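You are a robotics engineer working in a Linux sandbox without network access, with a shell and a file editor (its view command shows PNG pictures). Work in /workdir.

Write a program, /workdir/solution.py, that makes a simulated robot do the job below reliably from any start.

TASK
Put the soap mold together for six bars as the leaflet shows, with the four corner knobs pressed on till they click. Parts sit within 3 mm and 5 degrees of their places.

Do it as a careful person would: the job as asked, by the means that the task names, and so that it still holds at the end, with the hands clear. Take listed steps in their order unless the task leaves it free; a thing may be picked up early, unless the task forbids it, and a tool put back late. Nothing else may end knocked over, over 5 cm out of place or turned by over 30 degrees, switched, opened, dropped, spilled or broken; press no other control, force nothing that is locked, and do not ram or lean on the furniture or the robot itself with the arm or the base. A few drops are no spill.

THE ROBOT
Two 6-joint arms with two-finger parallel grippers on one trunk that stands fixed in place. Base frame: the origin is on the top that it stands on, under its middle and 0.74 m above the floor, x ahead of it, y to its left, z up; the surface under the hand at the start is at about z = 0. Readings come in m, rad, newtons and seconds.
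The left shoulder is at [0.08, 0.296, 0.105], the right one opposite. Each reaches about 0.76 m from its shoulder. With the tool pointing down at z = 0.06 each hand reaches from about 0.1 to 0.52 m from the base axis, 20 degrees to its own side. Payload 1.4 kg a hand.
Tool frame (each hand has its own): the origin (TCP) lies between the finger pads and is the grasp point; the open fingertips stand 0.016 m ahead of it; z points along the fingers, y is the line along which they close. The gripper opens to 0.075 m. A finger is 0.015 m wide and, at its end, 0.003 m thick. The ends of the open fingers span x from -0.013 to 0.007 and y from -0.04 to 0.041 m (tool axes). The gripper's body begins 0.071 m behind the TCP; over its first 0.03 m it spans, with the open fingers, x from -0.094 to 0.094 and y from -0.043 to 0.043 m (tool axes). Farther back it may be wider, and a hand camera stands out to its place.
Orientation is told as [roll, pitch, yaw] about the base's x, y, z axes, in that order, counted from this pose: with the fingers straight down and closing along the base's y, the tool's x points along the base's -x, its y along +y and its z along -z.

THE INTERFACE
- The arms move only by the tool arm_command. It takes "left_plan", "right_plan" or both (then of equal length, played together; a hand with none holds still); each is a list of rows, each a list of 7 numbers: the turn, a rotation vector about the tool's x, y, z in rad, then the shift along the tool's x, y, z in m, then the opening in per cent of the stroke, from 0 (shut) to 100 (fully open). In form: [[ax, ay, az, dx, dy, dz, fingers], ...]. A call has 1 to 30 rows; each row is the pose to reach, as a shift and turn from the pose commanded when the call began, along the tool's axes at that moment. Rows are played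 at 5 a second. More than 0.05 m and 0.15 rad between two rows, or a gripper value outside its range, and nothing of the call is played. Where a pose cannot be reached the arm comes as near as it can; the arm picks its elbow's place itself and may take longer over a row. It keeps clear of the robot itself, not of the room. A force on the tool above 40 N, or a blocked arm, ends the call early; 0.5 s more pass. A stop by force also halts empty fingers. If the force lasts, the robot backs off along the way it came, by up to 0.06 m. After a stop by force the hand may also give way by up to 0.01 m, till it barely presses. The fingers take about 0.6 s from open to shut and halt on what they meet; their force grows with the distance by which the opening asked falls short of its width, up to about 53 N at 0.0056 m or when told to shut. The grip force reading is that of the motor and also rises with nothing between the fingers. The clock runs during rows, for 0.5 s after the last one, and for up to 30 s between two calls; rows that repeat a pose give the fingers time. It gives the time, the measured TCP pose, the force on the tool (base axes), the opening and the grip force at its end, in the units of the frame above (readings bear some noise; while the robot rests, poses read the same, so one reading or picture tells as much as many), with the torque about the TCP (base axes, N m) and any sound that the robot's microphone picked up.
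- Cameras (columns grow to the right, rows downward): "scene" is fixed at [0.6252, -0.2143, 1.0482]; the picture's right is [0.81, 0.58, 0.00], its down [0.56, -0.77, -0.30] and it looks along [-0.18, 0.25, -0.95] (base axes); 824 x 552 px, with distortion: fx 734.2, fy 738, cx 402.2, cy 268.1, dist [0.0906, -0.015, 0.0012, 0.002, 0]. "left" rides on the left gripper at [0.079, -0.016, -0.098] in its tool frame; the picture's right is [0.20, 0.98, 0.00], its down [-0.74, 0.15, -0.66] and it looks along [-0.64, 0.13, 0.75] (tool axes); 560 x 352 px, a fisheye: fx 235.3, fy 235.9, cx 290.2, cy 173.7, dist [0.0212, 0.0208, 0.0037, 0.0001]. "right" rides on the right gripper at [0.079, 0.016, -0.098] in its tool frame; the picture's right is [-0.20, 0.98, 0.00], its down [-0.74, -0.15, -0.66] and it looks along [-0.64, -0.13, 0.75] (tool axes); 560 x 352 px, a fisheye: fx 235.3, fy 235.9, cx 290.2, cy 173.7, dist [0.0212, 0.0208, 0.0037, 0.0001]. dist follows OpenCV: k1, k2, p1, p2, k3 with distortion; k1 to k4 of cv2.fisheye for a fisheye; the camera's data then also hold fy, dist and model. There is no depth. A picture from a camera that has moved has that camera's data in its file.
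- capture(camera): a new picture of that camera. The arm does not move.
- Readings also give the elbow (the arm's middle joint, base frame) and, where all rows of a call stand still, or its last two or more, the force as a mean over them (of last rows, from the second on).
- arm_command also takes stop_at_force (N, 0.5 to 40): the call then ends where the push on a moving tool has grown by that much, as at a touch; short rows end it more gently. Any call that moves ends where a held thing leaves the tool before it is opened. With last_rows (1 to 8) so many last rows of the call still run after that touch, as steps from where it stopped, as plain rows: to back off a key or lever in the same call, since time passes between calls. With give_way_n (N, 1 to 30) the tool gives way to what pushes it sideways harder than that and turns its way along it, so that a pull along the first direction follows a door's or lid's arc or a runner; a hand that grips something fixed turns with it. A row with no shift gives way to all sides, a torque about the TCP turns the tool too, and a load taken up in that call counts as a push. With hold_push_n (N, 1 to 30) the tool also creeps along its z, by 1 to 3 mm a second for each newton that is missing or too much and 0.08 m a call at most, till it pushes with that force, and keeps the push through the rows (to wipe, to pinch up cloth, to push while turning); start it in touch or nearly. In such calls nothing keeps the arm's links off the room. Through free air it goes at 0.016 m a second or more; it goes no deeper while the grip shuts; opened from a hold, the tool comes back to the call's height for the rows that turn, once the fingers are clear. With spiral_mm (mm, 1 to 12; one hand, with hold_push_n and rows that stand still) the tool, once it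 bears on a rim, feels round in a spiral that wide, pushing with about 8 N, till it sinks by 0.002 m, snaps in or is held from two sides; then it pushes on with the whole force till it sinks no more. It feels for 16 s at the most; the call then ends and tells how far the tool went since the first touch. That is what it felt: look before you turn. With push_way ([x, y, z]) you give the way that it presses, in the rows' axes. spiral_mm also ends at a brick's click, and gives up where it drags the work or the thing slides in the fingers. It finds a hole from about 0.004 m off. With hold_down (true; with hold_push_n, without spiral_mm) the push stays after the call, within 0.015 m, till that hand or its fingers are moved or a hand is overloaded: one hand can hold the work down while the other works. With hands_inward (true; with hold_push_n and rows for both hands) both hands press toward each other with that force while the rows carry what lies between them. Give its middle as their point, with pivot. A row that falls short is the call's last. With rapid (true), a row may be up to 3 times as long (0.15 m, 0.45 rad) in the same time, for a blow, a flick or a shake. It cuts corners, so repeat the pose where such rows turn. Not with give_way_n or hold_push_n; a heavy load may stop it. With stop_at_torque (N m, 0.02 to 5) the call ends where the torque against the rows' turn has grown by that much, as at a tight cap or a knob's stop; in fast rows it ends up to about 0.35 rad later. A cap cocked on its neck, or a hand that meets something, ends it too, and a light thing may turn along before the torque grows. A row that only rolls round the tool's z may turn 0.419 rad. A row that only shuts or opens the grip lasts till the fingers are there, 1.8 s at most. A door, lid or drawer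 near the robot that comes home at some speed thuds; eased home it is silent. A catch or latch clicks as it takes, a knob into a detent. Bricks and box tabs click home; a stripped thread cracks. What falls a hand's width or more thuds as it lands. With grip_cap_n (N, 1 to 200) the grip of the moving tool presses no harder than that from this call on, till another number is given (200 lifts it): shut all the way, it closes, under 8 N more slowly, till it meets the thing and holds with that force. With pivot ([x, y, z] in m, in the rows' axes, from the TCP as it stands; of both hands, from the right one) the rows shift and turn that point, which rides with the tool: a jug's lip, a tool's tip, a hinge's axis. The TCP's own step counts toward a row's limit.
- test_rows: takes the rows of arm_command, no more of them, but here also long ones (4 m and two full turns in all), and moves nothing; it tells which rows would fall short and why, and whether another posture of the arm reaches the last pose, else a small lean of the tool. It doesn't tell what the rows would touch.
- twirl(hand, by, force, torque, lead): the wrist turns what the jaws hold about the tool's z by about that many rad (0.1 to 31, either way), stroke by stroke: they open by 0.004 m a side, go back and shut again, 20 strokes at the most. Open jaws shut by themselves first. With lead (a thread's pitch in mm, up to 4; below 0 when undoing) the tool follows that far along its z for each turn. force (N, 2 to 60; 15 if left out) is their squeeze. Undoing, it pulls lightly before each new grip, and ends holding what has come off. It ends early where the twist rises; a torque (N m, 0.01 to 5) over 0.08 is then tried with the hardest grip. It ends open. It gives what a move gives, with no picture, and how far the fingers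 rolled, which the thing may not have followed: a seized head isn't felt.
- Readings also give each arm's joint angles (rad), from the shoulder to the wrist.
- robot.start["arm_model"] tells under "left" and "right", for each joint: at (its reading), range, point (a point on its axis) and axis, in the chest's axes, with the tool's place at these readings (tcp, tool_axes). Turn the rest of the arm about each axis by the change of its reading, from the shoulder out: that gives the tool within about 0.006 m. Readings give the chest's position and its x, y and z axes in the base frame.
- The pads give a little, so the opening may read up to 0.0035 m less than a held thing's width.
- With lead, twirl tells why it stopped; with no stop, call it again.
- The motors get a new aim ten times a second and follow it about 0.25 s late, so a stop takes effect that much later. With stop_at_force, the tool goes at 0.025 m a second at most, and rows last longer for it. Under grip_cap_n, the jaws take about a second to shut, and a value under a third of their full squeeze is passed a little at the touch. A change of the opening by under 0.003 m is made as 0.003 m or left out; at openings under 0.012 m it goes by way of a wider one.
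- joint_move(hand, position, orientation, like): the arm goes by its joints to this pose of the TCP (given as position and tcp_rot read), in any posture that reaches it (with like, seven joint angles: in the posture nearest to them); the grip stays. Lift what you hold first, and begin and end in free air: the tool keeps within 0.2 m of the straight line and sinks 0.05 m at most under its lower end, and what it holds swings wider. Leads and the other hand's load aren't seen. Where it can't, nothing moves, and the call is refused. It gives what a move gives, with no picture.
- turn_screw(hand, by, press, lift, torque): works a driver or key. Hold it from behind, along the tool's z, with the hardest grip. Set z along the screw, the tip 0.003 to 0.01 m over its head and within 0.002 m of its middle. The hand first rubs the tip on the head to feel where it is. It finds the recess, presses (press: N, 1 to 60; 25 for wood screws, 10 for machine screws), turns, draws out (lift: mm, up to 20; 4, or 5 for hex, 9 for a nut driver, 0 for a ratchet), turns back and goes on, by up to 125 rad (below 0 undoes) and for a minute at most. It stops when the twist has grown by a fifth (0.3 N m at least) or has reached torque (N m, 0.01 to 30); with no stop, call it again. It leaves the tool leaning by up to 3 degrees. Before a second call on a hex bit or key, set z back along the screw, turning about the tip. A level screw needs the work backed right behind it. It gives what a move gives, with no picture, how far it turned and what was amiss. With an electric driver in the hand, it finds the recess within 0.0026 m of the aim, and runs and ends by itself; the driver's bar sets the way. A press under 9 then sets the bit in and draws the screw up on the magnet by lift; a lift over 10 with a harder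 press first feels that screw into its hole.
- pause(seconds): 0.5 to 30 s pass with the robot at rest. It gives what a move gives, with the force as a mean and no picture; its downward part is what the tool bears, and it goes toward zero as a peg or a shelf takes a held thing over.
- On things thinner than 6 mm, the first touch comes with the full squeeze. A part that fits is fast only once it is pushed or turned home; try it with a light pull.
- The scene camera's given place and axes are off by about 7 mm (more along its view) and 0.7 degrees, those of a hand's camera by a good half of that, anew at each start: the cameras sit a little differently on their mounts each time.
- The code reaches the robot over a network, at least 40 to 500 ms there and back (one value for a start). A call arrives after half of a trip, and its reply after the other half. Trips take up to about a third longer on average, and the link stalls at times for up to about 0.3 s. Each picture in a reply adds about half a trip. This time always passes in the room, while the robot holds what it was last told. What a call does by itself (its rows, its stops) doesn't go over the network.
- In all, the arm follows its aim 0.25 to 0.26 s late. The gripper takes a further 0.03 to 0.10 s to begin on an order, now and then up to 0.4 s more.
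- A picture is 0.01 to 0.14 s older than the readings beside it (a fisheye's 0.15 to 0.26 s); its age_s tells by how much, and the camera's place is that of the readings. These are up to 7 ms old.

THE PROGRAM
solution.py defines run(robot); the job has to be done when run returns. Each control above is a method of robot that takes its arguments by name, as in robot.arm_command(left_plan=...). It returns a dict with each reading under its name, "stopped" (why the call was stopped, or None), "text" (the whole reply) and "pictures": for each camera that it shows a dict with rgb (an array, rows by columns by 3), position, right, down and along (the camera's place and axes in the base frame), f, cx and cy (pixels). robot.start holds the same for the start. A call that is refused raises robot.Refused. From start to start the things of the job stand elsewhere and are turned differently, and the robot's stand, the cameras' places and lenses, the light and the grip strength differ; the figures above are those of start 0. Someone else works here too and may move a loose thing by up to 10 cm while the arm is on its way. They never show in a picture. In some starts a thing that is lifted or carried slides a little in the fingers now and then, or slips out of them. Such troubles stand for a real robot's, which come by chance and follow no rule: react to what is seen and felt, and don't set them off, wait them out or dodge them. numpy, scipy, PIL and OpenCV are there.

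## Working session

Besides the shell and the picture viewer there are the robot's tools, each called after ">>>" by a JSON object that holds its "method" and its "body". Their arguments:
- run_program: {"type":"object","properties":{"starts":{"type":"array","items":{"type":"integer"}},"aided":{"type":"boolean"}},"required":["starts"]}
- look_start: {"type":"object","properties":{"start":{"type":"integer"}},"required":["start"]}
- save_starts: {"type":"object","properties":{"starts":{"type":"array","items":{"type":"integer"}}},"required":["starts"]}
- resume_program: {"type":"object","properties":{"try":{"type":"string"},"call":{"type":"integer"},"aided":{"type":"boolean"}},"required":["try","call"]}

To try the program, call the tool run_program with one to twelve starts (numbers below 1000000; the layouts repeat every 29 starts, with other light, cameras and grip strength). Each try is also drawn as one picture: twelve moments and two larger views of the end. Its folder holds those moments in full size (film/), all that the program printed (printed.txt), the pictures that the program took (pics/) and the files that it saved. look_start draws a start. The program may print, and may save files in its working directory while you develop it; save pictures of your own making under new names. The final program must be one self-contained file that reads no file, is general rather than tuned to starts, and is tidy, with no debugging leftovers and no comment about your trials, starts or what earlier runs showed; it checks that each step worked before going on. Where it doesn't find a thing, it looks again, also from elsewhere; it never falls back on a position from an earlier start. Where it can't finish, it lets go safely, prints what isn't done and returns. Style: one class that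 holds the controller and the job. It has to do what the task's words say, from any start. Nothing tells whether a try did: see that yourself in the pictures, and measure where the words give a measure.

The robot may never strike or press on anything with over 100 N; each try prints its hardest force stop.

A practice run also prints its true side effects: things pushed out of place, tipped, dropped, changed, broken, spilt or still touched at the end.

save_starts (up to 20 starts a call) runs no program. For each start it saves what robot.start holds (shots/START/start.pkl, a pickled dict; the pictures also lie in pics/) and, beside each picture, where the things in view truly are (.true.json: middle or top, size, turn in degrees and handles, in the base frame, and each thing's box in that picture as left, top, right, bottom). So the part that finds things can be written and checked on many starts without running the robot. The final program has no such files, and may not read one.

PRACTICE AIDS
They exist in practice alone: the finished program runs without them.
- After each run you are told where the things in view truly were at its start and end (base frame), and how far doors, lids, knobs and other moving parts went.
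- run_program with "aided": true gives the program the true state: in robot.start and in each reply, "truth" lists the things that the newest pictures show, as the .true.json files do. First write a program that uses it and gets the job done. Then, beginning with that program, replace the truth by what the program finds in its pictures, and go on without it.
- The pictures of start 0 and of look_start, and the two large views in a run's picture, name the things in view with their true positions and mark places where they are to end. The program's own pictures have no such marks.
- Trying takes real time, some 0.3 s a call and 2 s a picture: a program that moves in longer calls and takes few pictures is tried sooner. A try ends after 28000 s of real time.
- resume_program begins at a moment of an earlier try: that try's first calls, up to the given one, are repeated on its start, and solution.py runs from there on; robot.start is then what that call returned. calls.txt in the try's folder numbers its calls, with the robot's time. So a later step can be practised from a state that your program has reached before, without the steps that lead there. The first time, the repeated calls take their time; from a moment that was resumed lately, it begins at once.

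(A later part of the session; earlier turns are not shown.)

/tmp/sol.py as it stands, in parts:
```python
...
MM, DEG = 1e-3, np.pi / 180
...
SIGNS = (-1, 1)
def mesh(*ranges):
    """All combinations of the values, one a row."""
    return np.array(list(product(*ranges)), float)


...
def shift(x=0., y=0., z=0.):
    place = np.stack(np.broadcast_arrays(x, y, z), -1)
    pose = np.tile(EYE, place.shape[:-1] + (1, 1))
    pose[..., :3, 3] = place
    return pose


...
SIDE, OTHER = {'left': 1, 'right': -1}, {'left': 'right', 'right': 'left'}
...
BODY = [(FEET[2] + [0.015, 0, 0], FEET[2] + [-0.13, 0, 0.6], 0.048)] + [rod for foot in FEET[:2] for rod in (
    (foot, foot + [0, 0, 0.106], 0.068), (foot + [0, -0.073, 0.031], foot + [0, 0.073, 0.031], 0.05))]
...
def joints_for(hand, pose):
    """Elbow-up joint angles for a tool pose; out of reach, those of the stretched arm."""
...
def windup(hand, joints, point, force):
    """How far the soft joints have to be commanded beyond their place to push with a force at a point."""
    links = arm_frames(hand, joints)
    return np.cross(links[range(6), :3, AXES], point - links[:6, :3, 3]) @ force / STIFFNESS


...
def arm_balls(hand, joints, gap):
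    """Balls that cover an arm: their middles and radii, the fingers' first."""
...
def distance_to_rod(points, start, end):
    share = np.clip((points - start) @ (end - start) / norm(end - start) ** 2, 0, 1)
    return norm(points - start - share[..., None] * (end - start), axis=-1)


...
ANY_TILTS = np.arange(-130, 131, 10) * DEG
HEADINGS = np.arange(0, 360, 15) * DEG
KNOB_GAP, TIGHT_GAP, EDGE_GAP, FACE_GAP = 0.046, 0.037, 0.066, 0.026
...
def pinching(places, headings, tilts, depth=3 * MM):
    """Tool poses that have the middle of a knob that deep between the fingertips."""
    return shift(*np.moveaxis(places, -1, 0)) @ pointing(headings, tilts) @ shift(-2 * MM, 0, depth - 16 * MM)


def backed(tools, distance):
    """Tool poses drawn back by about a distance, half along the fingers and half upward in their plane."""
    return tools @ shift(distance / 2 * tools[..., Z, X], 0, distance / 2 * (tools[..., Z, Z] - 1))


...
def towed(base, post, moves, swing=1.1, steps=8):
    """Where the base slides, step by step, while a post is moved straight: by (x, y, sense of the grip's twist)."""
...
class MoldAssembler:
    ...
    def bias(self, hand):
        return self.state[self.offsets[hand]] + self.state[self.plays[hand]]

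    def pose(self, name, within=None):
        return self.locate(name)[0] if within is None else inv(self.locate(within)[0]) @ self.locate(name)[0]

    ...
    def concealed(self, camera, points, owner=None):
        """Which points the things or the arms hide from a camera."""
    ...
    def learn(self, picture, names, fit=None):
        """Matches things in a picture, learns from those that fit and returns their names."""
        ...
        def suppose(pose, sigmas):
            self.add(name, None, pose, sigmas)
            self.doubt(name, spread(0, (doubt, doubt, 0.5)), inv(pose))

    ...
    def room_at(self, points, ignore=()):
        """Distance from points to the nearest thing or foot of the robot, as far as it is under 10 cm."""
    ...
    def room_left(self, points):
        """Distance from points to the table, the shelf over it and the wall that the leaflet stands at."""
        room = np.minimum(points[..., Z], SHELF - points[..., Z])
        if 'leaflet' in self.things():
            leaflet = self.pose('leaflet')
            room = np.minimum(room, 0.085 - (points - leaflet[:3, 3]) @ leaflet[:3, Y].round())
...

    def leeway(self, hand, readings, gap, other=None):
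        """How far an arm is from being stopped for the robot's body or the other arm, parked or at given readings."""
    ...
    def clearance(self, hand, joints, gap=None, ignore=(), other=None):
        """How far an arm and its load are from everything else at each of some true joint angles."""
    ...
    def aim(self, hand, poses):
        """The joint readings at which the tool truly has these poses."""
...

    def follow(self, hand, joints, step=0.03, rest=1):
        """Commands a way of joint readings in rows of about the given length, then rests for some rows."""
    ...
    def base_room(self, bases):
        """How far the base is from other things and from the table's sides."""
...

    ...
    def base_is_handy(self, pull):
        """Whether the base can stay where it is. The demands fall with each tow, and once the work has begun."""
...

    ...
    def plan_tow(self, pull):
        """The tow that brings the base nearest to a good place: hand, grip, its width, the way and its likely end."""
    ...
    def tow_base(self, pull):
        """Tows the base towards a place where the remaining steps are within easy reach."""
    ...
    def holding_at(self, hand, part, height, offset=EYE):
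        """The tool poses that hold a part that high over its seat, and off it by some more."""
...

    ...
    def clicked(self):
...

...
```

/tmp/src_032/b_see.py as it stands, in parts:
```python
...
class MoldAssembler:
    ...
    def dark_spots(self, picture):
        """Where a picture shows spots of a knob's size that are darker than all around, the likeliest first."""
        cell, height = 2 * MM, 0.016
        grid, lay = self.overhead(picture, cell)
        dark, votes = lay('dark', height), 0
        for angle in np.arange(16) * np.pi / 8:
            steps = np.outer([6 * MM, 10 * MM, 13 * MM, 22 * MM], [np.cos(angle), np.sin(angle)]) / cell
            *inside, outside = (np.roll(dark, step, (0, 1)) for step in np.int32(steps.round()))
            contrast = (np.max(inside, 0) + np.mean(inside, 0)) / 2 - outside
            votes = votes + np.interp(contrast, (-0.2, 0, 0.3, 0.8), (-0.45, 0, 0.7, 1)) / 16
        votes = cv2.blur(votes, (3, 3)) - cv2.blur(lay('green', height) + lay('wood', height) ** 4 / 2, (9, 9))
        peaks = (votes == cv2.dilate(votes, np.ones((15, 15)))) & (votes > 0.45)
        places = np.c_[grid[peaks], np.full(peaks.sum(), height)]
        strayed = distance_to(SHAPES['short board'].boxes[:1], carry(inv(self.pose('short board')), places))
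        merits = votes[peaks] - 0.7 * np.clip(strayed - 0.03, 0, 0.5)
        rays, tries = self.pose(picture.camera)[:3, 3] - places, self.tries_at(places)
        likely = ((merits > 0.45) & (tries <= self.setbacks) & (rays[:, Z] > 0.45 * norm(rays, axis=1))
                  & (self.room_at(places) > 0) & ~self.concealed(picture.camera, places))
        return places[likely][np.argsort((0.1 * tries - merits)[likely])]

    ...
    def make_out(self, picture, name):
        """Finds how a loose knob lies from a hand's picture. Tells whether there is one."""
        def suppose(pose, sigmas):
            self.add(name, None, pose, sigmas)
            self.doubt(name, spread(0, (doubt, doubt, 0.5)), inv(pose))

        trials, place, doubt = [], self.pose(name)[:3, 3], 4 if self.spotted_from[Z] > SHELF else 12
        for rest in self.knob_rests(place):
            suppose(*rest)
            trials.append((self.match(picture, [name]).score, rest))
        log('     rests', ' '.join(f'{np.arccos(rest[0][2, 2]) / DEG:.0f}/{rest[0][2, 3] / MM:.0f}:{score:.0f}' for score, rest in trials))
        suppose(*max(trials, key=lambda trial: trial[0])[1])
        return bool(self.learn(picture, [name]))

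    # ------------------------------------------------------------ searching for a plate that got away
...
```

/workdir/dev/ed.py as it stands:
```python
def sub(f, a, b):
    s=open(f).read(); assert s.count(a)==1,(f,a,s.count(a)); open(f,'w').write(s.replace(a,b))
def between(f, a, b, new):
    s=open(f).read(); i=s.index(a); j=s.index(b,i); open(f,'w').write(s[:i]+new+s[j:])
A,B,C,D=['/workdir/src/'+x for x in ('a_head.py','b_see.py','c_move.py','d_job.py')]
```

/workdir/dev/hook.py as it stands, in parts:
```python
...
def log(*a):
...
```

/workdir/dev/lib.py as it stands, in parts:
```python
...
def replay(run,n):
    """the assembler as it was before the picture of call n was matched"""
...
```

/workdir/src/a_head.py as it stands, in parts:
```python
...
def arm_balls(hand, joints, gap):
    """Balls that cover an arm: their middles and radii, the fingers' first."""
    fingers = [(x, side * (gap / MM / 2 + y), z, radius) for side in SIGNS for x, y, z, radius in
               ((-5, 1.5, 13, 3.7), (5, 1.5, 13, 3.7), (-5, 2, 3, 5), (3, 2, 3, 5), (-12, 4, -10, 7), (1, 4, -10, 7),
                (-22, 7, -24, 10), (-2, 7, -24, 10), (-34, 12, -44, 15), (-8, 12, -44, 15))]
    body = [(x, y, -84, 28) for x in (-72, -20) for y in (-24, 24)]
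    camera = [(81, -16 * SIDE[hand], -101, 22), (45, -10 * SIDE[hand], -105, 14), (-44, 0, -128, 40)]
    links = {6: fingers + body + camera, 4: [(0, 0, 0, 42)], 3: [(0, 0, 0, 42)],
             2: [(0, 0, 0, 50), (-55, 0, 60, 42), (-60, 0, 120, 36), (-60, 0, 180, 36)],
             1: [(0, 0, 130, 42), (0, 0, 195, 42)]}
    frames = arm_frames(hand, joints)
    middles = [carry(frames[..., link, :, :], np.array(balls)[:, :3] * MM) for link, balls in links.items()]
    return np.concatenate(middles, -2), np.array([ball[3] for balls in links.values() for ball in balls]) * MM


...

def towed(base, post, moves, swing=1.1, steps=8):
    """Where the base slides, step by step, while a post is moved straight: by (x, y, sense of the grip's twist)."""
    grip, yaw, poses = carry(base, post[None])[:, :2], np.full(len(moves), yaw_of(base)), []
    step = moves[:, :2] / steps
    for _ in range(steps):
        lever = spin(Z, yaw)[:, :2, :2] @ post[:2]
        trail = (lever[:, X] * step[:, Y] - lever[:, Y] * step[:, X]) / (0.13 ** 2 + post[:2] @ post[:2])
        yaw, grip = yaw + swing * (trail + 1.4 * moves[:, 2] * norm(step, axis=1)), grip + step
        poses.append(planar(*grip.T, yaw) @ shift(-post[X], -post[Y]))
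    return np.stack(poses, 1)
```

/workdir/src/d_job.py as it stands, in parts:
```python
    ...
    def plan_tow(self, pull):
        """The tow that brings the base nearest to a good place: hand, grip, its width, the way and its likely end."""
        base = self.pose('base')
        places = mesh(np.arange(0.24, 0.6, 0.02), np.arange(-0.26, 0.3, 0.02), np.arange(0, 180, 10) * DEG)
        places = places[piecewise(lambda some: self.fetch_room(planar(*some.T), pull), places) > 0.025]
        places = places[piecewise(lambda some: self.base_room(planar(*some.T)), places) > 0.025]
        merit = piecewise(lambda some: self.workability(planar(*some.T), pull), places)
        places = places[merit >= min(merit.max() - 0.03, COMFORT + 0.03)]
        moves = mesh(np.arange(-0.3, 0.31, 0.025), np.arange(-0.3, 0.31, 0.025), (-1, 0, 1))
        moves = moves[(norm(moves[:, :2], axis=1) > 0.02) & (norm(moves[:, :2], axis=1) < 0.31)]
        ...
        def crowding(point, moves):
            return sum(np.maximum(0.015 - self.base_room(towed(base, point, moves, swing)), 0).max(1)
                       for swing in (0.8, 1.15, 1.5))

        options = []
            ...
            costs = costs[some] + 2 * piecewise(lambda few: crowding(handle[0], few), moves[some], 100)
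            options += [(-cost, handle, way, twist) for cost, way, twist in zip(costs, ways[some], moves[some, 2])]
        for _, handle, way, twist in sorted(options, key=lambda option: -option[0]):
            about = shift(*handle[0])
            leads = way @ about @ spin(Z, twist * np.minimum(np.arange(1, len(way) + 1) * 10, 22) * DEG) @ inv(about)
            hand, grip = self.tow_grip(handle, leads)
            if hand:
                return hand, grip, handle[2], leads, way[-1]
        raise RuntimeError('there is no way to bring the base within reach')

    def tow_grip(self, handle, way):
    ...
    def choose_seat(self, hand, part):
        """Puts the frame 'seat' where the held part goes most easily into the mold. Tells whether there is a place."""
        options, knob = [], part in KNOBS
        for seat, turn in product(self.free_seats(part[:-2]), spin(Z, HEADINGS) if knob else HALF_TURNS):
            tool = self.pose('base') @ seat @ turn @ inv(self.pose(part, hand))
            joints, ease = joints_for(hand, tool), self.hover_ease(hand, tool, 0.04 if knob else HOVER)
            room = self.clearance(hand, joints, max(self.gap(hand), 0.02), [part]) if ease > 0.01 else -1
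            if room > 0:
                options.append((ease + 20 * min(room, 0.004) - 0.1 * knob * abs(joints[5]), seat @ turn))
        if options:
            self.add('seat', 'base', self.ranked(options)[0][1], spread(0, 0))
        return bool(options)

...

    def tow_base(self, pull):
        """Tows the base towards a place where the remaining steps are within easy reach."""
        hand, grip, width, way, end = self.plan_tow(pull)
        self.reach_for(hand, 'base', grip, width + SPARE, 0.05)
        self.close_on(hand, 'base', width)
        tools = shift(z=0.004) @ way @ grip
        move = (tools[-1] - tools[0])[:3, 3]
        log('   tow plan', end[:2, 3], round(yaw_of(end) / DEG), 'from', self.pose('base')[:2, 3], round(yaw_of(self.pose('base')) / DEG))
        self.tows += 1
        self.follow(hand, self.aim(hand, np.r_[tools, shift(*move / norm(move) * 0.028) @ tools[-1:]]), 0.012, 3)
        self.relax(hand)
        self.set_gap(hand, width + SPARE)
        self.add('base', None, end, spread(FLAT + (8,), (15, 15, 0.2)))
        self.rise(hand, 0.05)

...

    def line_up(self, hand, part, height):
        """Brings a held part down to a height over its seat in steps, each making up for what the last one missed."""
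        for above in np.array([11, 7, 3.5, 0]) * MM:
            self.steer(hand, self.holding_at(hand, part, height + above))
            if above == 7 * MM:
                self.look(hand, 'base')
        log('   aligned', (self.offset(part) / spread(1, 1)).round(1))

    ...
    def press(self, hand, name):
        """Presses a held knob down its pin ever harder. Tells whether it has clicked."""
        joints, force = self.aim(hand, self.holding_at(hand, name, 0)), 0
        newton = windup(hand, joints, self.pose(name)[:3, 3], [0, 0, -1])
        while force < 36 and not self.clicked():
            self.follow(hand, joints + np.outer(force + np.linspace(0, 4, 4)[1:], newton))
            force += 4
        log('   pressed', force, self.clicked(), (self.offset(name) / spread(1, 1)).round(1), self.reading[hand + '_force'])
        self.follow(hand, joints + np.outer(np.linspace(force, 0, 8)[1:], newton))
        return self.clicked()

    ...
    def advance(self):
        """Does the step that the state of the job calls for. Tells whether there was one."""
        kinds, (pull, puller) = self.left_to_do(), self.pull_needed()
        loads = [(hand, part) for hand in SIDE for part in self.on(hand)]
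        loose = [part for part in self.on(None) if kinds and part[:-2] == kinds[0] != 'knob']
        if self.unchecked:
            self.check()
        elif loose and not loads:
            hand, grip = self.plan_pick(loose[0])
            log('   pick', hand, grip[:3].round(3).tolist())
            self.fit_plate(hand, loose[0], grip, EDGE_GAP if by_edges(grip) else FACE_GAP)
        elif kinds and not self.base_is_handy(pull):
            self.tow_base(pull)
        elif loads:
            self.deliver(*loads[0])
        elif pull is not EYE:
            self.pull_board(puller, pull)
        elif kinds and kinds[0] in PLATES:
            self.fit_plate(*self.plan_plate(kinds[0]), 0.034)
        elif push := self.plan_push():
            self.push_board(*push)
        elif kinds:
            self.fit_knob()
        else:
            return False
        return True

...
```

```bash
cd /workdir/dev; cat k12.py; echo ------; cat k15.py; echo -----; cat /tmp/tow_old.txt | head -50; echo ----; cat k11.py; echo ----; cat lib.py
```

```text
from lib import *
m,pic,names=replay('032_start341',356);m.learn(pic,names)
hand,name='left','knob 3'
print(m.pose('seat')[:3,3], m.pose(name,hand).round(3))
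def press_way(tool):
    joints=m.aim(hand,tool)
    newton=windup(hand,joints,(tool@m.pose(name,hand))[:3,3],[0,0,-1])
    return joints+np.outer([0,8,12,16,24,36],newton)
tool=m.holding_at(hand,name,0)
J=press_way(tool)
print('joints',J[0],'leeway',m.leeway(hand,J,0.029)*1e3,'slack',slack(J))
print(arm_frames(hand,J)[:,6,:3,3])
mid,rad=arm_balls(hand,J[2],0.029)
for s,e,r in BODY: 
    d=distance_to_rod(mid,s,e)-r-rad;k=d[:-2].argmin();print(k,d[k].round(4),mid[k])
seat=m.free_seats('knob')[0]
for h in HEADINGS:
    tool=m.pose('base')@seat@spin(Z,h)@inv(m.pose(name,hand))
    J=press_way(tool)
    print(round(h/DEG),'ease',m.hover_ease(hand,tool,0.04).round(2),'q6',J[0,5].round(2),'lee',(m.leeway(hand,J,0.029)*1e3).round(0),'slack',slack(J).round(2)[[0,-1]], 'room', m.clearance(hand,joints_for(hand,tool),0.029,[name]).round(4))
------
from lib import *
log=lambda *a:None
for d in sorted(glob.glob('/workdir/runs/03[12]*')):
    run=os.path.basename(d)
    L=open(d+'/log.txt').read()
    if 'tow plan' not in L: continue
    import re
    n=int(re.search(r"> reach_for #\d+ t=\d+ \['\w+', 'base'.*\n  #(\d+)",L).group(1))
    m,pic,names=replay(run,n)
    for hh in SIDE: m.joints[hh]=m.homes[hh]
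    pull,_=m.pull_needed();t=time.time()
    hand,grip,width,leads,end=m.plan_tow(pull)
    base=m.pose('base');post=grip[:3,3]*[1,1,0]
    share=np.arange(1,9)/8
    G=carry(leads,post[None])[:,0];dy=wrap(yaw_of(end)-yaw_of(base))
    rooms=[m.base_room(planar(G[:,0],G[:,1],yaw_of(base)+share*(dy+v))@shift(*-post)).min() for v in (-.35,0,.35)]
    print(run,base[:2,3].round(3),round(yaw_of(base)/DEG),'->',end[:2,3].round(3),round(yaw_of(end)/DEG),hand,'post',post[:2].round(2),'room',(np.array(rooms)*1e3).round(),'work',m.workability(end[None],pull).round(2),'fetch',m.fetch_room(end[None],pull).round(3),round(time.time()-t,1),flush=True)
-----
031_start290 [ 0.544 -0.005] 85 -> [ 0.452 -0.186] 111 right post [-0.09  0.05] room [45. 39. 17.] work [0.33] fetch [0.034] 3.0
031_start292 [0.32  0.213] -1 -> [0.328 0.18 ] 10 left post [-0.09  0.05] room [35. 62. 20.] work [0.33] fetch [0.074] 3.2
031_start293 [0.486 0.033] 7 -> [ 0.449 -0.173] -26 right post [ 0.09 -0.05] room [30. 23.  5.] work [0.22] fetch [0.048] 3.5
031_start295 [0.505 0.052] 20 -> [ 0.476 -0.145] -41 right post [ 0.09 -0.05] room [32. 28. 14.] work [-0.04] fetch [-0.002] 3.3
031_start299 [0.486 0.01 ] 68 -> [ 0.433 -0.164] 119 right post [0.09 0.05] room [28. 29. 31.] work [0.41] fetch [0.046] 3.0
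031_start301 [0.451 0.07 ] 101 -> [ 0.452 -0.18 ] 100 right post [-0.09  0.05] room [29. 21. -2.] work [0.17] fetch [0.042] 3.5
031_start302 [ 0.474 -0.008] 120 -> [ 0.438 -0.209] 113 right post [-0.09  0.05] room [21. 14.  4.] work [0.34] fetch [0.048] 2.9
031_start303 [0.48 0.01] 74 -> [ 0.43  -0.205] 89 right post [0.09 0.05] room [ 8. 22. 18.] work [-0.04] fetch [0.04] 2.9
031_start304 [0.508 0.006] 93 -> [ 0.425 -0.19 ] 98 right post [-0.09  0.05] room [21. 33.  6.] work [0.23] fetch [0.075] 2.9
031_start306 [0.511 0.075] 178 -> [ 0.43  -0.129] 117 left post [-0.09  0.05] room [-1. -2. -2.] work [0.4] fetch [-0.002] 3.6
032_start322 [0.478 0.023] 7 -> [ 0.441 -0.183] -26 right post [ 0.09 -0.05] room [29. 22.  4.] work [0.26] fetch [0.048] 3.3
032_start326 [0.5   0.023] 176 -> [ 0.455 -0.184] 124 right post [-0.09  0.05] room [17. 16.  9.] work [0.31] fetch [0.053] 3.1
032_start331 [ 0.48  -0.006] 120 -> [ 0.443 -0.207] 113 right post [-0.09  0.05] room [23. 15.  4.] work [0.32] fetch [0.05] 2.6
032_start332 [0.486 0.   ] 74 -> [ 0.471 -0.18 ] 116 right post [0.09 0.05] room [21. 17. 14.] work [0.27] fetch [0.019] 2.8
032_start336 [0.503 0.063] 90 -> [ 0.466 -0.198] 112 right post [-0.09  0.05] room [32. 25. -2.] work [0.25] fetch [0.05] 3.1
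032_start337 [0.506 0.042] 69 -> [ 0.435 -0.199] 101 right post [-0.09  0.05] room [18. 34.  6.] work [0.23] fetch [0.076] 2.7
032_start338 [0.506 0.085] 170 -> [ 0.441 -0.131] 117 left post [-0.09  0.05] room [17. -2. -2.] work [0.36] fetch [-0.002] 3.2
032_start340 [0.491 0.063] 58 -> [ 0.44  -0.182] 103 right post [0.09 0.05] room [14. 23. 21.] work [0.28] fetch [0.031] 3.1
032_start342 [0.483 0.101] 167 -> [ 0.465 -0.176] 145 right post [-0.09  0.05] room [18. 17. 17.] work [0.14] fetch [0.026] 3.5
032_start343 [0.489 0.055] 165 -> [ 0.43  -0.196] 138 right post [-0.09  0.05] room [16. 17. 14.] work [0.37] fetch [0.069] 3.2
032_start344 [0.429 0.215] 89 -> [0.383 0.19 ] 110 left post [0.09 0.05] room [29. 32.  0.] work [0.4] fetch [0.038] 3.5
----
from lib import *
import re
log=lambda *a:None
seen=set()
for d in sorted(glob.glob('/workdir/runs/0[23]*')):
    run=os.path.basename(d)
    if int(run[:3])<int(sys.argv[1]) or not os.path.exists(d+'/log.txt'): continue
    L=open(d+'/log.txt').read().split('\n')
    for i,l in enumerate(L):
        g=re.match(r"> reach_for #(\d+) t=\d+ \['(\w+)', '(knob \d)'",l)
        if not g: continue
        h=re.match(r"  #(\d+) t=",L[i+1])
        if not h: continue
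        try: m,pic,names=replay(run,int(h.group(1)))
        except Exception as e: continue
        name=g.group(3);m.setbacks=0;m.barred={h:[] for h in SIDE}
        P=m.pose(name);key=(run,tuple((P[:2,3]/0.01).round()))
        if key in seen: continue
        seen.add(key)
        if m.room_at(P[None,:3,3],[name])[0]>0.035 or P[2,3]>0.016 and m.room_at(P[None,:3,3]+[0,0,.03],[name])[0]>0.037: continue
        for hh in SIDE: m.joints[hh]=m.homes[hh]
        merit,hand,tool=m.plan_knob(name);how='direct'
        if not hand:
            how='relay'
            try: hand,tool=m.plan_relay(name)
            except RuntimeError as e: print(run,h.group(1),P[:3,3],P[2,2].round(2),'NONE');continue
        j=joints_for(hand,tool)
        print(run,h.group(1),P[:3,3],P[2,2].round(2),how,hand,'room',[round(1e3*float(m.clearance(hand,j,gp,[name])),1) for gp in (KNOB_GAP,TIGHT_GAP)],'lead',round(1e3*float(m.lead_way(hand,tool,TIGHT_GAP))),'ease',round(float(m.ease(hand,tool)),2),'tilt',round(np.arccos(-tool[2,2])/DEG),'depth',((inv(tool)@P)[2,3]*1e3).round(1),flush=True)
----
import sys,os,glob,pickle,json,time,cv2,numpy as np
sys.path.insert(0,'/workdir/dev')
np.set_printoptions(precision=3,suppress=True,linewidth=170)
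src=''.join(open(f).read() for f in sorted(glob.glob('/workdir/src/[a-e]_*.py')))
open('/tmp/sol.py','w').write(src)
exec(compile(src,'/tmp/sol.py','exec'))
from mont import mont
class Fake:
    Refused=KeyError
    def __init__(s,n): s.start=pickle.load(open(f'/workdir/shots/{n}/start.pkl','rb'));s.true=json.load(open(f'/workdir/shots/{n}/pics/000_scene.true.json'))['things']
    def capture(s,camera): return {'pictures':s.start['pictures']}
def overlay(m,pic,names,s=2):
    im=cv2.resize(np.uint8(pic.rgb[:,:,::-1]),None,fx=s,fy=s,interpolation=cv2.INTER_CUBIC)
    for k,n in enumerate(names):
        p,st=m.outline(pic,n)
        if len(p):
            for u in m.imaged(pic,n,p,st).pixels: cv2.circle(im,(int((u[0]+.5)*s),int((u[1]+.5)*s)),1 if s>1.5 else 0,[(0,0,255),(255,0,0),(0,255,255),(255,0,255)][k%4],-1)
    return im
def replay(run,n):
    """the assembler as it was before the picture of call n was matched"""
    d=glob.glob(f'/workdir/runs/{run:03d}_*' if isinstance(run,int) else f'/workdir/runs/{run}')[0]
    m=MoldAssembler.__new__(MoldAssembler);m.__dict__.update(pickle.load(open(f'{d}/state_{n:03d}.pkl','rb')))
    for k,f in m.frames.items():
        s=f.shape; f.shape=None if s is None else {'P':PLATES,'S':SHAPES,'K':{0:KNOB}}[s[0]][s[1]]
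    for h in SIDE:
        if h+' fingers' in m.frames: m.frames[h+' fingers'].shape=finger_shape(h)
    cam,lens,names=pickle.load(open(f'{d}/pic_{n:03d}.pkl','rb'))
    return m,develop(cam,lens),names
def relcov(m,a,b,pt):
    (A,ta),(B,tb)=m.locate(a),m.locate(b);t=ta-tb;p=carry(A,np.array([pt]))[0]
    J=B[:3,:3].T@(t[3:]+np.cross(t[:3].T,p).T);return np.sqrt(np.diag(J@m.cov@J.T))
def log(*a): print(*a)
```

```bash
cd /workdir/dev; export OMP_NUM_THREADS=1 OPENBLAS_NUM_THREADS=1
python3 - <<'EOF'
from ed import *
# 1a
sub(D,"""            if room > 0:
                options.append((ease + 20 * min(room, 0.004) - 0.1 * knob * abs(joints[5]), seat @ turn))
""","""            if room > 0:
                room = min(room, self.leeway(hand, self.bearing(hand, part, tool, 30), KNOB_GAP) / 3) if knob else room
                options.append((ease + 20 * min(room, 0.004) - 0.1 * knob * abs(joints[5]), seat @ turn))
""")
sub(D,"""        joints, force = self.aim(hand, self.holding_at(hand, name, 0)), 0
        newton = windup(hand, joints, self.pose(name)[:3, 3], [0, 0, -1])
        while force < 36 and not self.clicked():
            self.follow(hand, joints + np.outer(force + np.linspace(0, 4, 4)[1:], newton))
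            force += 4
""","""        tool, force = self.holding_at(hand, name, 0), 0
        while force < 36 and not self.clicked():
            self.follow(hand, self.bearing(hand, name, tool, force + np.linspace(0, 4, 4)[1:]))
            force += 4
""")
sub(D,"""        self.follow(hand, joints + np.outer(np.linspace(force, 0, 8)[1:], newton))
""","""        self.follow(hand, self.bearing(hand, name, tool, np.linspace(force, 0, 8)[1:]))
""")
sub(D,"""    def line_up(self, hand, part, height):""","""    def bearing(self, hand, part, tool, forces):
        \"\"\"The joint commands with which a tool, at a true pose, presses the held part down with some forces.\"\"\"
        joints, point = self.aim(hand, tool), (tool @ self.pose(part, hand))[:3, 3]
        return joints + np.multiply.outer(forces, windup(hand, joints, point, [0, 0, -1]))

    def line_up(self, hand, part, height):""")
# 1b
sub(D,"""        raise RuntimeError('there is no way to bring the base within reach')
""","")
sub(D,'''"""The tow that brings the base nearest to a good place: hand, grip, its width, the way and its likely end."""''',
      '''"""The tow, if any, that brings the base nearest to a good place: hand, grip, width, way and likely end."""''')
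sub(D,"""    def tow_base(self, pull):
        \"\"\"Tows the base towards a place where the remaining steps are within easy reach.\"\"\"
        hand, grip, width, way, end = self.plan_tow(pull)
""","""    def tow_base(self, hand, grip, width, way, end):
        \"\"\"Tows the base along a way, towards a place where the remaining steps are within easy reach.\"\"\"
""")
sub(D,"""        elif kinds and not self.base_is_handy(pull):
            self.tow_base(pull)
""","""        elif kinds and not self.base_is_handy(pull) and (tow := self.plan_tow(pull)):
            self.tow_base(*tow)
""")
# 2
sub(A,"""    body = [(x, y, -84, 28) for x in (-72, -20) for y in (-24, 24)]
""","""    body = [ball for side in SIGNS for ball in
            ((-90, 44 * side, -66, 14), (-72, 24 * side, -84, 28), (-20, 24 * side, -84, 28))]
""")
# 3
sub(B,"""        likely = ((merits > 0.45) & (tries <= self.setbacks) & (rays[:, Z] > 0.45 * norm(rays, axis=1))
                  & (self.room_at(places) > 0) & ~self.concealed(picture.camera, places))
""","""        outside = np.min([distance_to_rod(places, start, end) - radius for start, end, radius in BODY], 0) > -3 * MM
        likely = ((merits > 0.45) & (tries <= self.setbacks) & (rays[:, Z] > 0.45 * norm(rays, axis=1)) & outside
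                  & (self.room_at(places) > 0) & ~self.concealed(picture.camera, places))
""")
EOF
grep -h "rests" ../runs/0{2,3}*/log.txt | awk '{m=-99; for(i=2;i<=NF;i++){split($i,a,":"); if(a[2]+0>m)m=a[2]+0}; print m}' | sort -n | uniq -c | head -40
python3 -c "import sys; print(sys.version)"
```

```text
      1 -15
      3 -14
      1 -13
      1 -12
      2 -9
      1 -8
      1 -7
      1 -6
      2 -5
      4 -4
      3 -3
      1 -2
      3 -1
      4 0
      5 1
      4 2
      1 3
      2 6
      2 8
      1 11
      1 12
      5 15
      1 16
      1 17
      3 18
      3 19
      3 20
      4 21
      3 22
      4 23
      3 24
      3 25
      8 26
      4 27
     11 28
     11 29
     13 30
      6 31
     12 32
     18 33
3.13.15 (main, Aug  5 2026, 12:25:43) [GCC 15.3.0]
```

```bash
cd /workdir/dev; python3 - <<'EOF'
import glob,re
for f in sorted(glob.glob('/workdir/runs/0[23]*/log.txt')):
    L=open(f).read().split('\n')
    for i,l in enumerate(L):
        if l.strip().startswith('rests'):
            sc=[float(x.split(':')[1]) for x in l.split()[1:]]
            if sc and -3<=max(sc)<=17:
                nx=[x.strip()[:110] for x in L[i+1:i+4]]
                print(f.split('/')[3],max(sc),nx)
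EOF
```

```text
021_start10 2.0 ['#432 t=812 right camera: knob_0=0.40/85', '!! mishap the knob 0 is not where it was expected', 'File "solution.py", line 1950, in g    name = self.next_knob()']
021_start21 8.0 ['#411 t=825 right camera: knob_3=0.52/90', 'face 1.04 36.649178 [ 0.52 -0.62  0.59]', 'knob plan knob 3 0 None [0.116 0.222 0.009] [ 0. -0.  1.]']
021_start21 6.0 ['#433 t=872 right camera: knob_3=0.65/106', 'knob plan knob 3 0 None [0.115 0.222 0.015] [-0.417  0.257  0.872]', '#437 t=887 left camera: knob_3=0.77/119 base=0.77/114 short_board=0.71/258']
021_start3 -2.0 ['#336 t=769 right camera: knob_1=0.33/123', '!! mishap the knob 1 is not where it was expected', 'File "solution.py", line 1950, in g    name = self.next_knob()']
021_start7 16.0 ['#392 t=752 right camera: knob_2=0.67/115', 'knob plan knob 2 0 None [0.129 0.219 0.015] [0.054 0.422 0.905]', '#394 t=756 right camera: knob_2=0.61/115 short_board=0.64/356']
024_start122 6.0 ['#468 t=1036 right camera: knob_3=0.57/99', 'knob plan knob 3 0 None [ 0.129 -0.295  0.015] [-0.105  0.993 -0.048]', '!! mishap no hand gets at the knob 3']
024_start122 8.0 ['#478 t=1056 right camera: knob_3=0.53/99', 'knob plan knob 3 0 None [ 0.131 -0.295  0.015] [0.998 0.031 0.053]', '!! mishap no hand gets at the knob 3']
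024_start122 2.0 ['#487 t=1073 right camera: knob_3=0.64/98', 'knob plan knob 3 0 None [ 0.12  -0.293  0.015] [-0.123  0.992 -0.036]', '!! mishap no hand gets at the knob 3']
024_start122 2.0 ['#497 t=1092 right camera: knob_3=0.63/99', 'knob plan knob 3 0 None [ 0.119 -0.293  0.015] [-0.119  0.992 -0.035]', '!! mishap no hand gets at the knob 3']
024_start126 -1.0 ['#327 t=625 right camera: knob_1=0.34/128', '!! mishap the knob 1 is not where it was expected', 'File "solution.py", line 2212, in g    name = self.next_knob()']
024_start136 15.0 ['#440 t=963 right camera: knob_3=0.69/87', 'face 0.96 43.566814 [ 0.56 -0.68  0.47]', 'knob plan knob 3 0 None [0.119 0.217 0.019] [ 0.001 -0.001  1.   ]']
024_start137 15.0 ['#459 t=858 left camera: knob_3=0.69/101', 'face 0.99 41.727585 [-0.2   0.09  0.97]', 'knob plan knob 3 0 None [0.119 0.22  0.015] [-0.416  0.221  0.882]']
028_start123 17.0 ['#391 t=805 right camera: knob_0=0.70/116', 'knob plan knob 0 0 None [0.13  0.218 0.016] [-0.097  0.546  0.832]', '#393 t=808 right camera: knob_0=0.67/87 short_board=0.68/296']
031_start292 1.0 ['#274 t=509 left camera: knob_0=0.46/121', 'knob plan knob 0 0 None [0.329 0.365 0.025] [0.001 0.997 0.075]', "look failed ('knob 0',)"]
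032_start332 15.0 ['#311 t=624 right camera: knob_1=0.71/113', 'knob plan knob 1 0 None [0.093 0.08  0.015] [ 0.984 -0.163 -0.066]', '#313 t=634 right camera: knob_1=0.80/78 short_board=0.78/294']
032_start332 15.0 ['#417 t=817 right camera: knob_1=0.74/84', 'knob plan knob 1 0 None [0.095 0.08  0.015] [-0.974  0.225  0.033]', '#421 t=836 left camera: knob_1=0.78/104 short_board=0.69/314']
032_start337 2.0 ['#331 t=669 right camera: knob_1=0.49/132', 'face 0.86 59.62236 [-0.7   0.48 -0.53]', 'knob plan knob 1 0 None [-0.1   -0.084  0.015] [ 0.022 -0.996 -0.091]']
032_start337 -3.0 ['#347 t=705 right camera: knob_1=0.33/119', "> inspect #347 t=705 ['knob 2']", '#352 t=726 left camera: base=0.69/104 short_board=0.77/510']
032_start337 -3.0 ['#352 t=726 left camera: knob_2=0.04/22', "> inspect #352 t=726 ['knob 3']", '#356 t=745 right camera: base=0.73/178 long_wall_1=0.80/27 long_divider_2=0.75/26 short_wall_0=0.88/68 cross_d']
032_start337 1.0 ['#393 t=843 right camera: knob_2=0.40/65', "> inspect #393 t=843 ['knob 0']", '#396 t=853 right camera: short_board=0.73/97']
032_start337 -3.0 ['#396 t=853 right camera: knob_0=0.43/121', "> inspect #396 t=853 ['knob 3']", '#399 t=867 right camera: short_board=0.75/160']
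032_start337 0.0 ['#404 t=884 right camera: knob_2=0.44/57', "> inspect #404 t=884 ['knob 3']", '#408 t=903 left camera: base=0.70/31 short_board=0.82/480']
032_start337 0.0 ['#408 t=903 left camera: knob_3=0.43/54', "> inspect #408 t=903 ['knob 0']", '#413 t=936 right camera: base=0.66/156 long_wall_1=0.68/61 long_divider_2=0.78/33 cross_divider_2=0.65/26 cros']
032_start337 -1.0 ['#413 t=936 right camera: knob_0=0.36/128', '#417 t=953 left camera: base=0.69/121 long_board=0.77/95 short_board=0.82/327 leaflet=0.37/111', "> inspect #417 t=953 ['knob 1']"]
032_start337 1.0 ['#474 t=1083 right camera: knob_1=0.43/123', "> inspect #474 t=1083 ['knob 3']", '#477 t=1097 right camera: short_board=0.70/206']
032_start337 -1.0 ['#483 t=1119 right camera: knob_1=0.47/40', 'knob plan knob 1 0 None [ 0.058 -0.008  0.015] [-0.573  0.104  0.813]', '!! mishap no hand gets at the knob 1']
032_start337 1.0 ['#494 t=1154 left camera: knob_2=0.59/53', 'knob plan knob 2 0 None [0.038 0.218 0.015] [0.999 0.012 0.04 ]', '!! mishap no hand gets at the knob 2']
032_start337 3.0 ['#587 t=1243 left camera: knob_3=0.62/44', 'knob plan knob 3 0 None [0.045 0.214 0.015] [0.035 0.999 0.015]', '!! mishap no hand gets at the knob 3']
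032_start337 0.0 ['#673 t=1284 right camera: knob_1=0.37/110', "> inspect #673 t=1284 ['knob 2']", '#675 t=1290 right camera: short_board=0.72/287']
032_start337 0.0 ['#675 t=1290 right camera: knob_2=0.41/71', "> inspect #675 t=1290 ['knob 3']", '#678 t=1301 right camera: short_board=0.73/105']
032_start337 1.0 ['#687 t=1341 right camera: knob_2=0.41/129', '#691 t=1359 left camera: base=0.74/108 long_board=0.78/90 short_board=0.83/321 leaflet=0.36/112', "> inspect #691 t=1359 ['knob 2']"]
032_start340 15.0 ['#370 t=732 right camera: knob_2=0.63/110', 'knob plan knob 2 0 None [0.098 0.023 0.015] [-0.473  0.046  0.88 ]', '#375 t=754 left camera: knob_2=0.66/112 base=0.71/195 long_wall_0=0.64/34 long_wall_1=0.83/61 long_divider_2=0']
032_start340 11.0 ['#429 t=876 right camera: knob_3=0.63/78', 'knob plan knob 3 0 None [0.121 0.223 0.015] [0.5   0.866 0.019]', '!! mishap no hand gets at the knob 3']
032_start340 12.0 ['#442 t=906 left camera: knob_3=0.67/82', 'face 0.94 36.12475 [-0.23  0.05  0.97]', 'knob plan knob 3 0 None [0.116 0.222 0.018] [-0.001 -0.001  1.   ]']
```

```bash
cd /workdir/dev; export OMP_NUM_THREADS=1 OPENBLAS_NUM_THREADS=1
python3 - <<'EOF'
from ed import *
sub(B,"""        suppose(*max(trials, key=lambda trial: trial[0])[1])
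        return bool(self.learn(picture, [name]))
""","""        score, rest = max(trials, key=lambda trial: trial[0])
        suppose(*rest)
        return score > 4 and bool(self.learn(picture, [name]))
""")
sub(A,"def towed(base, post, moves, swing=1.1, steps=8):","def towed(base, post, moves, steps=8):")
sub(A,"yaw, grip = yaw + swing * (trail + 1.4 * moves[:, 2] * norm(step, axis=1)), grip + step","yaw, grip = yaw + 1.1 * trail + 1.54 * moves[:, 2] * norm(step, axis=1), grip + step")
sub(D,"""            return sum(np.maximum(0.015 - self.base_room(towed(base, point, moves, swing)), 0).max(1)
                       for swing in (0.8, 1.15, 1.5))
""","""            return sum(np.maximum(0.015 - self.base_room(towed(base, point, moves + [0, 0, veer])), 0).max(1)
                       for veer in (-0.7, 0.2, 1.1))
""")
EOF
python3 k15.py > /tmp/tow_new.txt 2>&1 &
python3 k11.py 20 > /tmp/k11_new.txt 2>&1; wait; cat /tmp/tow_new.txt; grep -c . /tmp/k11_new.txt; grep NONE /tmp/k11_new.txt; tail -30 /tmp/k11_new.txt
```

```text
031_start290 [ 0.544 -0.005] 85 -> [ 0.452 -0.186] 111 right post [-0.09  0.05] room [45. 39. 17.] work [0.33] fetch [0.034] 2.3
031_start292 [0.32  0.213] -1 -> [0.328 0.18 ] 10 left post [-0.09  0.05] room [35. 62. 20.] work [0.33] fetch [0.074] 2.5
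031_start293 [0.486 0.033] 7 -> [ 0.463 -0.183] -49 right post [ 0.09 -0.05] room [26. 22. 15.] work [0.23] fetch [0.027] 2.9
031_start295 [0.505 0.052] 20 -> [ 0.442 -0.131] -24 left post [0.09 0.05] room [ 4. 10. 10.] work [0.17] fetch [0.014] 2.9
031_start299 [0.486 0.01 ] 68 -> [ 0.433 -0.164] 119 right post [0.09 0.05] room [28. 29. 31.] work [0.41] fetch [0.046] 2.5
031_start301 [0.451 0.07 ] 101 -> [ 0.478 -0.165] 128 right post [0.09 0.05] room [19. 16. 15.] work [0.11] fetch [0.026] 3.2
031_start302 [ 0.474 -0.008] 120 -> [ 0.461 -0.177] 153 right post [0.09 0.05] room [10. 18. 18.] work [0.15] fetch [0.035] 2.6
031_start303 [0.48 0.01] 74 -> [ 0.43 -0.18] 89 left post [0.09 0.05] room [18. 13. 11.] work [-0.03] fetch [0.015] 2.6
031_start304 [0.508 0.006] 93 -> [ 0.447 -0.164] 100 right post [-0.09  0.05] room [31. 34. 10.] work [0.25] fetch [0.044] 2.6
031_start306 [0.511 0.075] 178 -> [ 0.43  -0.129] 117 left post [-0.09  0.05] room [-1. -2. -2.] work [0.4] fetch [-0.002] 3.3
032_start322 [0.478 0.023] 7 -> [ 0.462 -0.186] -23 right post [ 0.09 -0.05] room [36. 30. 14.] work [0.14] fetch [0.045] 2.9
032_start326 [0.5   0.023] 176 -> [ 0.473 -0.184] 127 right post [-0.09  0.05] room [23. 20. 17.] work [0.19] fetch [0.053] 2.9
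032_start331 [ 0.48  -0.006] 120 -> [ 0.477 -0.181] 118 left post [ 0.09 -0.05] room [18. 25. 27.] work [0.22] fetch [0.018] 2.5
032_start332 [0.486 0.   ] 74 -> [ 0.471 -0.18 ] 116 right post [0.09 0.05] room [21. 17. 14.] work [0.27] fetch [0.019] 2.7
032_start336 [0.503 0.063] 90 -> [ 0.466 -0.17 ] 122 right post [0.09 0.05] room [17. 16. 21.] work [0.25] fetch [0.031] 3.1
032_start337 [0.506 0.042] 69 -> [ 0.475 -0.161] 117 right post [0.09 0.05] room [50. 46. 46.] work [0.22] fetch [0.031] 2.7
032_start338 [0.506 0.085] 170 -> [ 0.441 -0.131] 117 left post [-0.09  0.05] room [17. -2. -2.] work [0.36] fetch [-0.002] 3.2
032_start340 [0.491 0.063] 58 -> [ 0.44  -0.182] 103 right post [0.09 0.05] room [14. 23. 21.] work [0.28] fetch [0.031] 3.2
032_start342 [0.483 0.101] 167 -> [ 0.465 -0.176] 145 right post [-0.09  0.05] room [18. 17. 17.] work [0.14] fetch [0.026] 3.5
032_start343 [0.489 0.055] 165 -> [ 0.43  -0.196] 138 right post [-0.09  0.05] room [16. 17. 14.] work [0.37] fetch [0.069] 3.0
032_start344 [0.429 0.215] 89 -> [0.383 0.19 ] 110 left post [0.09 0.05] room [29. 32.  0.] work [0.4] fetch [0.038] 3.3
64
032_start331 387 [0.099 0.177 0.008] 1.0 NONE
031_start290 390 [0.12  0.113 0.018] 1.0 direct right room [3.2, 3.2] lead 31 ease 0.58 tilt 15 depth 13.0
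031_start290 424 [0.356 0.142 0.015] 0.85 relay left room [5.4, 5.1] lead 154 ease 0.52 tilt 12 depth 14.8
031_start293 390 [0.089 0.162 0.008] 1.0 relay left room [1.0, 0.9] lead 10 ease 0.56 tilt 0 depth 19.0
031_start293 439 [0.089 0.082 0.015] 0.86 relay right room [4.8, 4.8] lead 39 ease 0.53 tilt 11 depth 14.9
031_start299 440 [0.355 0.147 0.014] 0.92 relay right room [7.2, 7.0] lead 107 ease 0.32 tilt 22 depth 15.1
031_start301 422 [0.092 0.109 0.015] 0.89 relay right room [7.0, 8.4] lead 19 ease 0.87 tilt 35 depth 17.1
031_start302 369 [0.119 0.091 0.019] 1.0 direct right room [-1.4, 2.9] lead 47 ease 0.65 tilt 15 depth 13.0
031_start302 395 [0.099 0.18  0.009] 1.0 relay left room [0.6, 0.6] lead 2 ease 0.46 tilt 0 depth 19.0
031_start303 309 [ 0.343 -0.033  0.014] 0.0 relay right room [6.0, 6.0] lead 155 ease 0.28 tilt 10 depth 9.0
031_start303 391 [0.093 0.081 0.015] 0.06 relay left room [-0.5, 3.5] lead 10 ease 0.47 tilt 37 depth 11.4
031_start303 416 [0.118 0.185 0.019] 1.0 direct right room [3.0, 3.0] lead 8 ease 0.54 tilt 35 depth 13.0
031_start304 422 [0.348 0.052 0.014] 0.89 relay right room [9.5, 9.2] lead 156 ease 0.58 tilt 21 depth 17.8
031_start304 502 [0.099 0.002 0.015] 0.87 relay left room [7.6, 8.7] lead 23 ease 0.47 tilt 27 depth 17.3
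031_start306 344 [0.346 0.019 0.015] 0.08 relay left room [5.7, 5.7] lead 158 ease 0.51 tilt 16 depth 14.8
032_start322 361 [0.095 0.08  0.015] 0.87 relay right room [5.6, 5.3] lead 12 ease 0.25 tilt 29 depth 12.0
032_start322 471 [0.091 0.161 0.008] 1.0 relay left room [0.7, 0.7] lead 12 ease 0.57 tilt 0 depth 19.0
032_start326 294 [0.359 0.008 0.009] 1.0 direct right room [0.2, 3.3] lead 157 ease 0.58 tilt 15 depth 13.0
032_start326 403 [0.126 0.22  0.015] 0.84 relay right room [-0.2, 2.5] lead 4 ease 0.44 tilt 41 depth 11.8
032_start331 352 [0.119 0.088 0.019] 1.0 direct right room [2.1, 2.3] lead 12 ease 0.66 tilt 15 depth 13.0
032_start331 387 [0.099 0.177 0.008] 1.0 NONE
032_start332 315 [0.094 0.08  0.015] -0.07 relay right room [4.3, 5.5] lead 27 ease 0.76 tilt 28 depth 14.3
032_start332 338 [ 0.317 -0.061  0.009] 1.0 direct right room [-0.8, 3.7] lead 136 ease 0.79 tilt 15 depth 13.0
032_start332 472 [0.121 0.185 0.018] 1.0 direct right room [3.2, 3.2] lead 9 ease 0.51 tilt 35 depth 13.0
032_start336 324 [0.093 0.12  0.015] 0.81 relay left room [3.4, 3.4] lead 17 ease 0.41 tilt 36 depth 11.6
032_start336 432 [0.355 0.123 0.015] 0.09 relay right room [2.7, 4.4] lead 162 ease 0.32 tilt 27 depth 14.4
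032_start337 365 [0.083 0.089 0.015] 0.86 relay right room [4.1, 4.1] lead 29 ease 0.4 tilt 10 depth 14.9
032_start337 696 [ 0.22  -0.005  0.019] 1.0 direct right room [3.7, 3.7] lead 105 ease 0.81 tilt 15 depth 13.0
032_start338 447 [0.356 0.201 0.014] 0.9 relay left room [3.5, 3.2] lead 112 ease 0.81 tilt 19 depth 12.3
032_start340 377 [0.098 0.023 0.015] 0.88 relay left room [7.1, 8.4] lead 15 ease 0.4 tilt 24 depth 17.6
032_start344 341 [0.435 0.6   0.015] 0.87 relay left room [3.6, 3.7] lead 159 ease 0.48 tilt 20 depth 12.1
```

```bash
cd /workdir/dev; export OMP_NUM_THREADS=1 OPENBLAS_NUM_THREADS=1
grep -n -B3 -A12 "does not get at" ../runs/032_start332/log.txt | cut -c1-200 | head -70
cat > k16.py <<'EOF'
from lib import *
log=lambda *a:None
m,pic,names=replay('032_start331',387)
name=[n for n in names if n.startswith('knob')][0];m.setbacks=0;m.barred={h:[] for h in SIDE}
for hh in SIDE: m.joints[hh]=m.homes[hh]
hand='left'
tool=m.pose(name)@inv(m.pose(name,hand))
print(m.pose(hand))
tool=m.pose(hand)
# rebuild grips
pose=m.pose(name)
for hand in SIDE:
  headings, tilts, lifts = mesh(np.r_[HEADINGS, HEADINGS + 7.5 * DEG], ANY_TILTS, (0,.003,.006)).T
  tools = shift(z=lifts) @ shift(*pose[:3,3]) @ pinching(np.zeros(3), headings, tilts, 3*MM)
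  ways = np.array([backed(tools, distance) for distance in (0, 0.025, 0.05)])
  ease=m.ease(hand,ways).min(0)
  some=np.flatnonzero((ease>0.05)&(tools[:,2,2]<-0.65))
  J=joints_for(hand,ways[:,some])
  r=m.clearance(hand,J,TIGHT_GAP,[name]).min(0)
  for k in np.argsort(-r)[:6]:
    mid,rad=arm_balls(hand,J[0,k],TIGHT_GAP)
    a=np.minimum(m.room_at(mid,[name]),m.room_left(mid))-rad
    mid2,_=arm_balls(hand,J[0,k]-m.bias(hand),TIGHT_GAP)
    b=np.min([distance_to_rod(mid2,s,e)-rr for s,e,rr in BODY],0)-rad;b[-2:]=1
    print(hand,round(headings[some[k]]/DEG),round(tilts[some[k]]/DEG),lifts[some[k]],round(r[k]*1e3,1),'room',a.argmin(),round(a.min()*1e3,1),'body',b.argmin(),round(b.min()*1e3,1), mid2[b.argmin()])
EOF
python3 k16.py
```

```text
282-  #315 t=636 right camera: knob_1=0.77/80 short_board=0.79/289
283-  #317 t=638 right camera: knob_1=0.77/86
284-     reach miss [0.5 0.8 5. ]
285:!! mishap the right hand does not get at the knob 1
286-    self.reach_for(hand, part, grip, gap, height)    r = f(self, *a, **k)
287-> withdraw #323 t=643 ['left']
288-> withdraw #323 t=643 ['right']
289-> survey #332 t=656 []
290-  #334 t=661 scene: base=0.91/295 long_wall_0=0.95/97 long_wall_1=0.94/98 long_divider_2=0.84/102 short_wall_0=0.94/58 short_wall_1=0.95/64 cross_divider_2=0.95/72 cross_divider_3=0.83/73
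291-  #334 t=661 scene: long_board=0.83/400
292-  #334 t=661 scene: short_board=0.83/434
293-  #334 t=661 scene: leaflet=0.87/139
294-   at base [ 0.421 -0.177] 145 | long board [0.753 0.09 ] 2 | short board [0.228 0.092] -1 knobs 4
295-> fit_knob #334 t=661 []
296-> inspect #334 t=661 ['knob 3']
297-  #336 t=669 right camera: base=0.68/329 long_wall_0=0.80/41 short_wall_0=0.87/52 long_board=0.89/37 short_board=0.73/222
--
329-  #369 t=734 right camera: knob_1=0.67/105 short_board=0.77/278
330-  #371 t=736 right camera: knob_1=0.67/116
331-     reach miss [ 1.8  0.8 12.4]
332:!! mishap the right hand does not get at the knob 1
333-    self.reach_for(hand, part, grip, gap, height)    r = f(self, *a, **k)
334-> withdraw #377 t=742 ['left']
335-> withdraw #377 t=742 ['right']
336-> survey #383 t=750 []
337-  #385 t=755 scene: base=0.91/274 long_wall_0=0.96/92 long_wall_1=0.94/98 long_divider_2=0.87/102 short_wall_0=0.95/53 short_wall_1=0.95/64 cross_divider_2=0.95/72 cross_divider_3=0.82/73
338-  #385 t=755 scene: long_board=0.83/400
339-  #385 t=755 scene: short_board=0.83/433
340-  #385 t=755 scene: leaflet=0.88/139
341-   at base [ 0.421 -0.177] 145 | long board [0.754 0.09 ] 2 | short board [0.228 0.095] -1 knobs 3
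342-> fit_knob #385 t=755 []
343-> inspect #385 t=755 ['knob 0']
344-  #387 t=763 right camera: base=0.66/138 long_board=0.77/213 short_board=0.73/420
[[-0.528  0.197  0.826  0.25 ]
 [ 0.062  0.979 -0.195  0.254]
 [-0.847 -0.052 -0.529  0.366]
 [ 0.     0.     0.     1.   ]]
left 315 -10 0.006 -0.3 room 10 -0.3 body 1 6.3 [0.084 0.173 0.023]
left 308 -10 0.006 -0.3 room 10 -0.3 body 1 4.1 [0.083 0.175 0.023]
left 322 -10 0.006 -0.3 room 10 -0.3 body 11 4.0 [0.111 0.201 0.024]
left 300 -10 0.006 -0.3 room 10 -0.3 body 1 1.9 [0.083 0.177 0.023]
left 330 -10 0.006 -0.3 room 10 -0.3 body 11 0.8 [0.108 0.203 0.024]
left 292 -10 0.006 -0.3 room 10 -0.3 body 1 -0.2 [0.082 0.179 0.023]
right 127 40 0.003 -5.2 room 1 -4.0 body 0 -5.2 [0.101 0.203 0.022]
right 120 40 0.003 -5.2 room 1 -4.0 body 10 -5.2 [0.069 0.18  0.021]
right 120 30 0.003 -5.6 room 1 -3.6 body 10 -5.6 [0.068 0.181 0.02 ]
right 127 40 0.006 -5.7 room 1 -1.0 body 0 -5.7 [0.101 0.203 0.025]
right 120 40 0.006 -5.7 room 1 -1.0 body 10 -5.7 [0.069 0.18  0.024]
right 322 -30 0.003 -5.8 room 10 -5.6 body 11 -5.8 [0.098 0.202 0.016]
```

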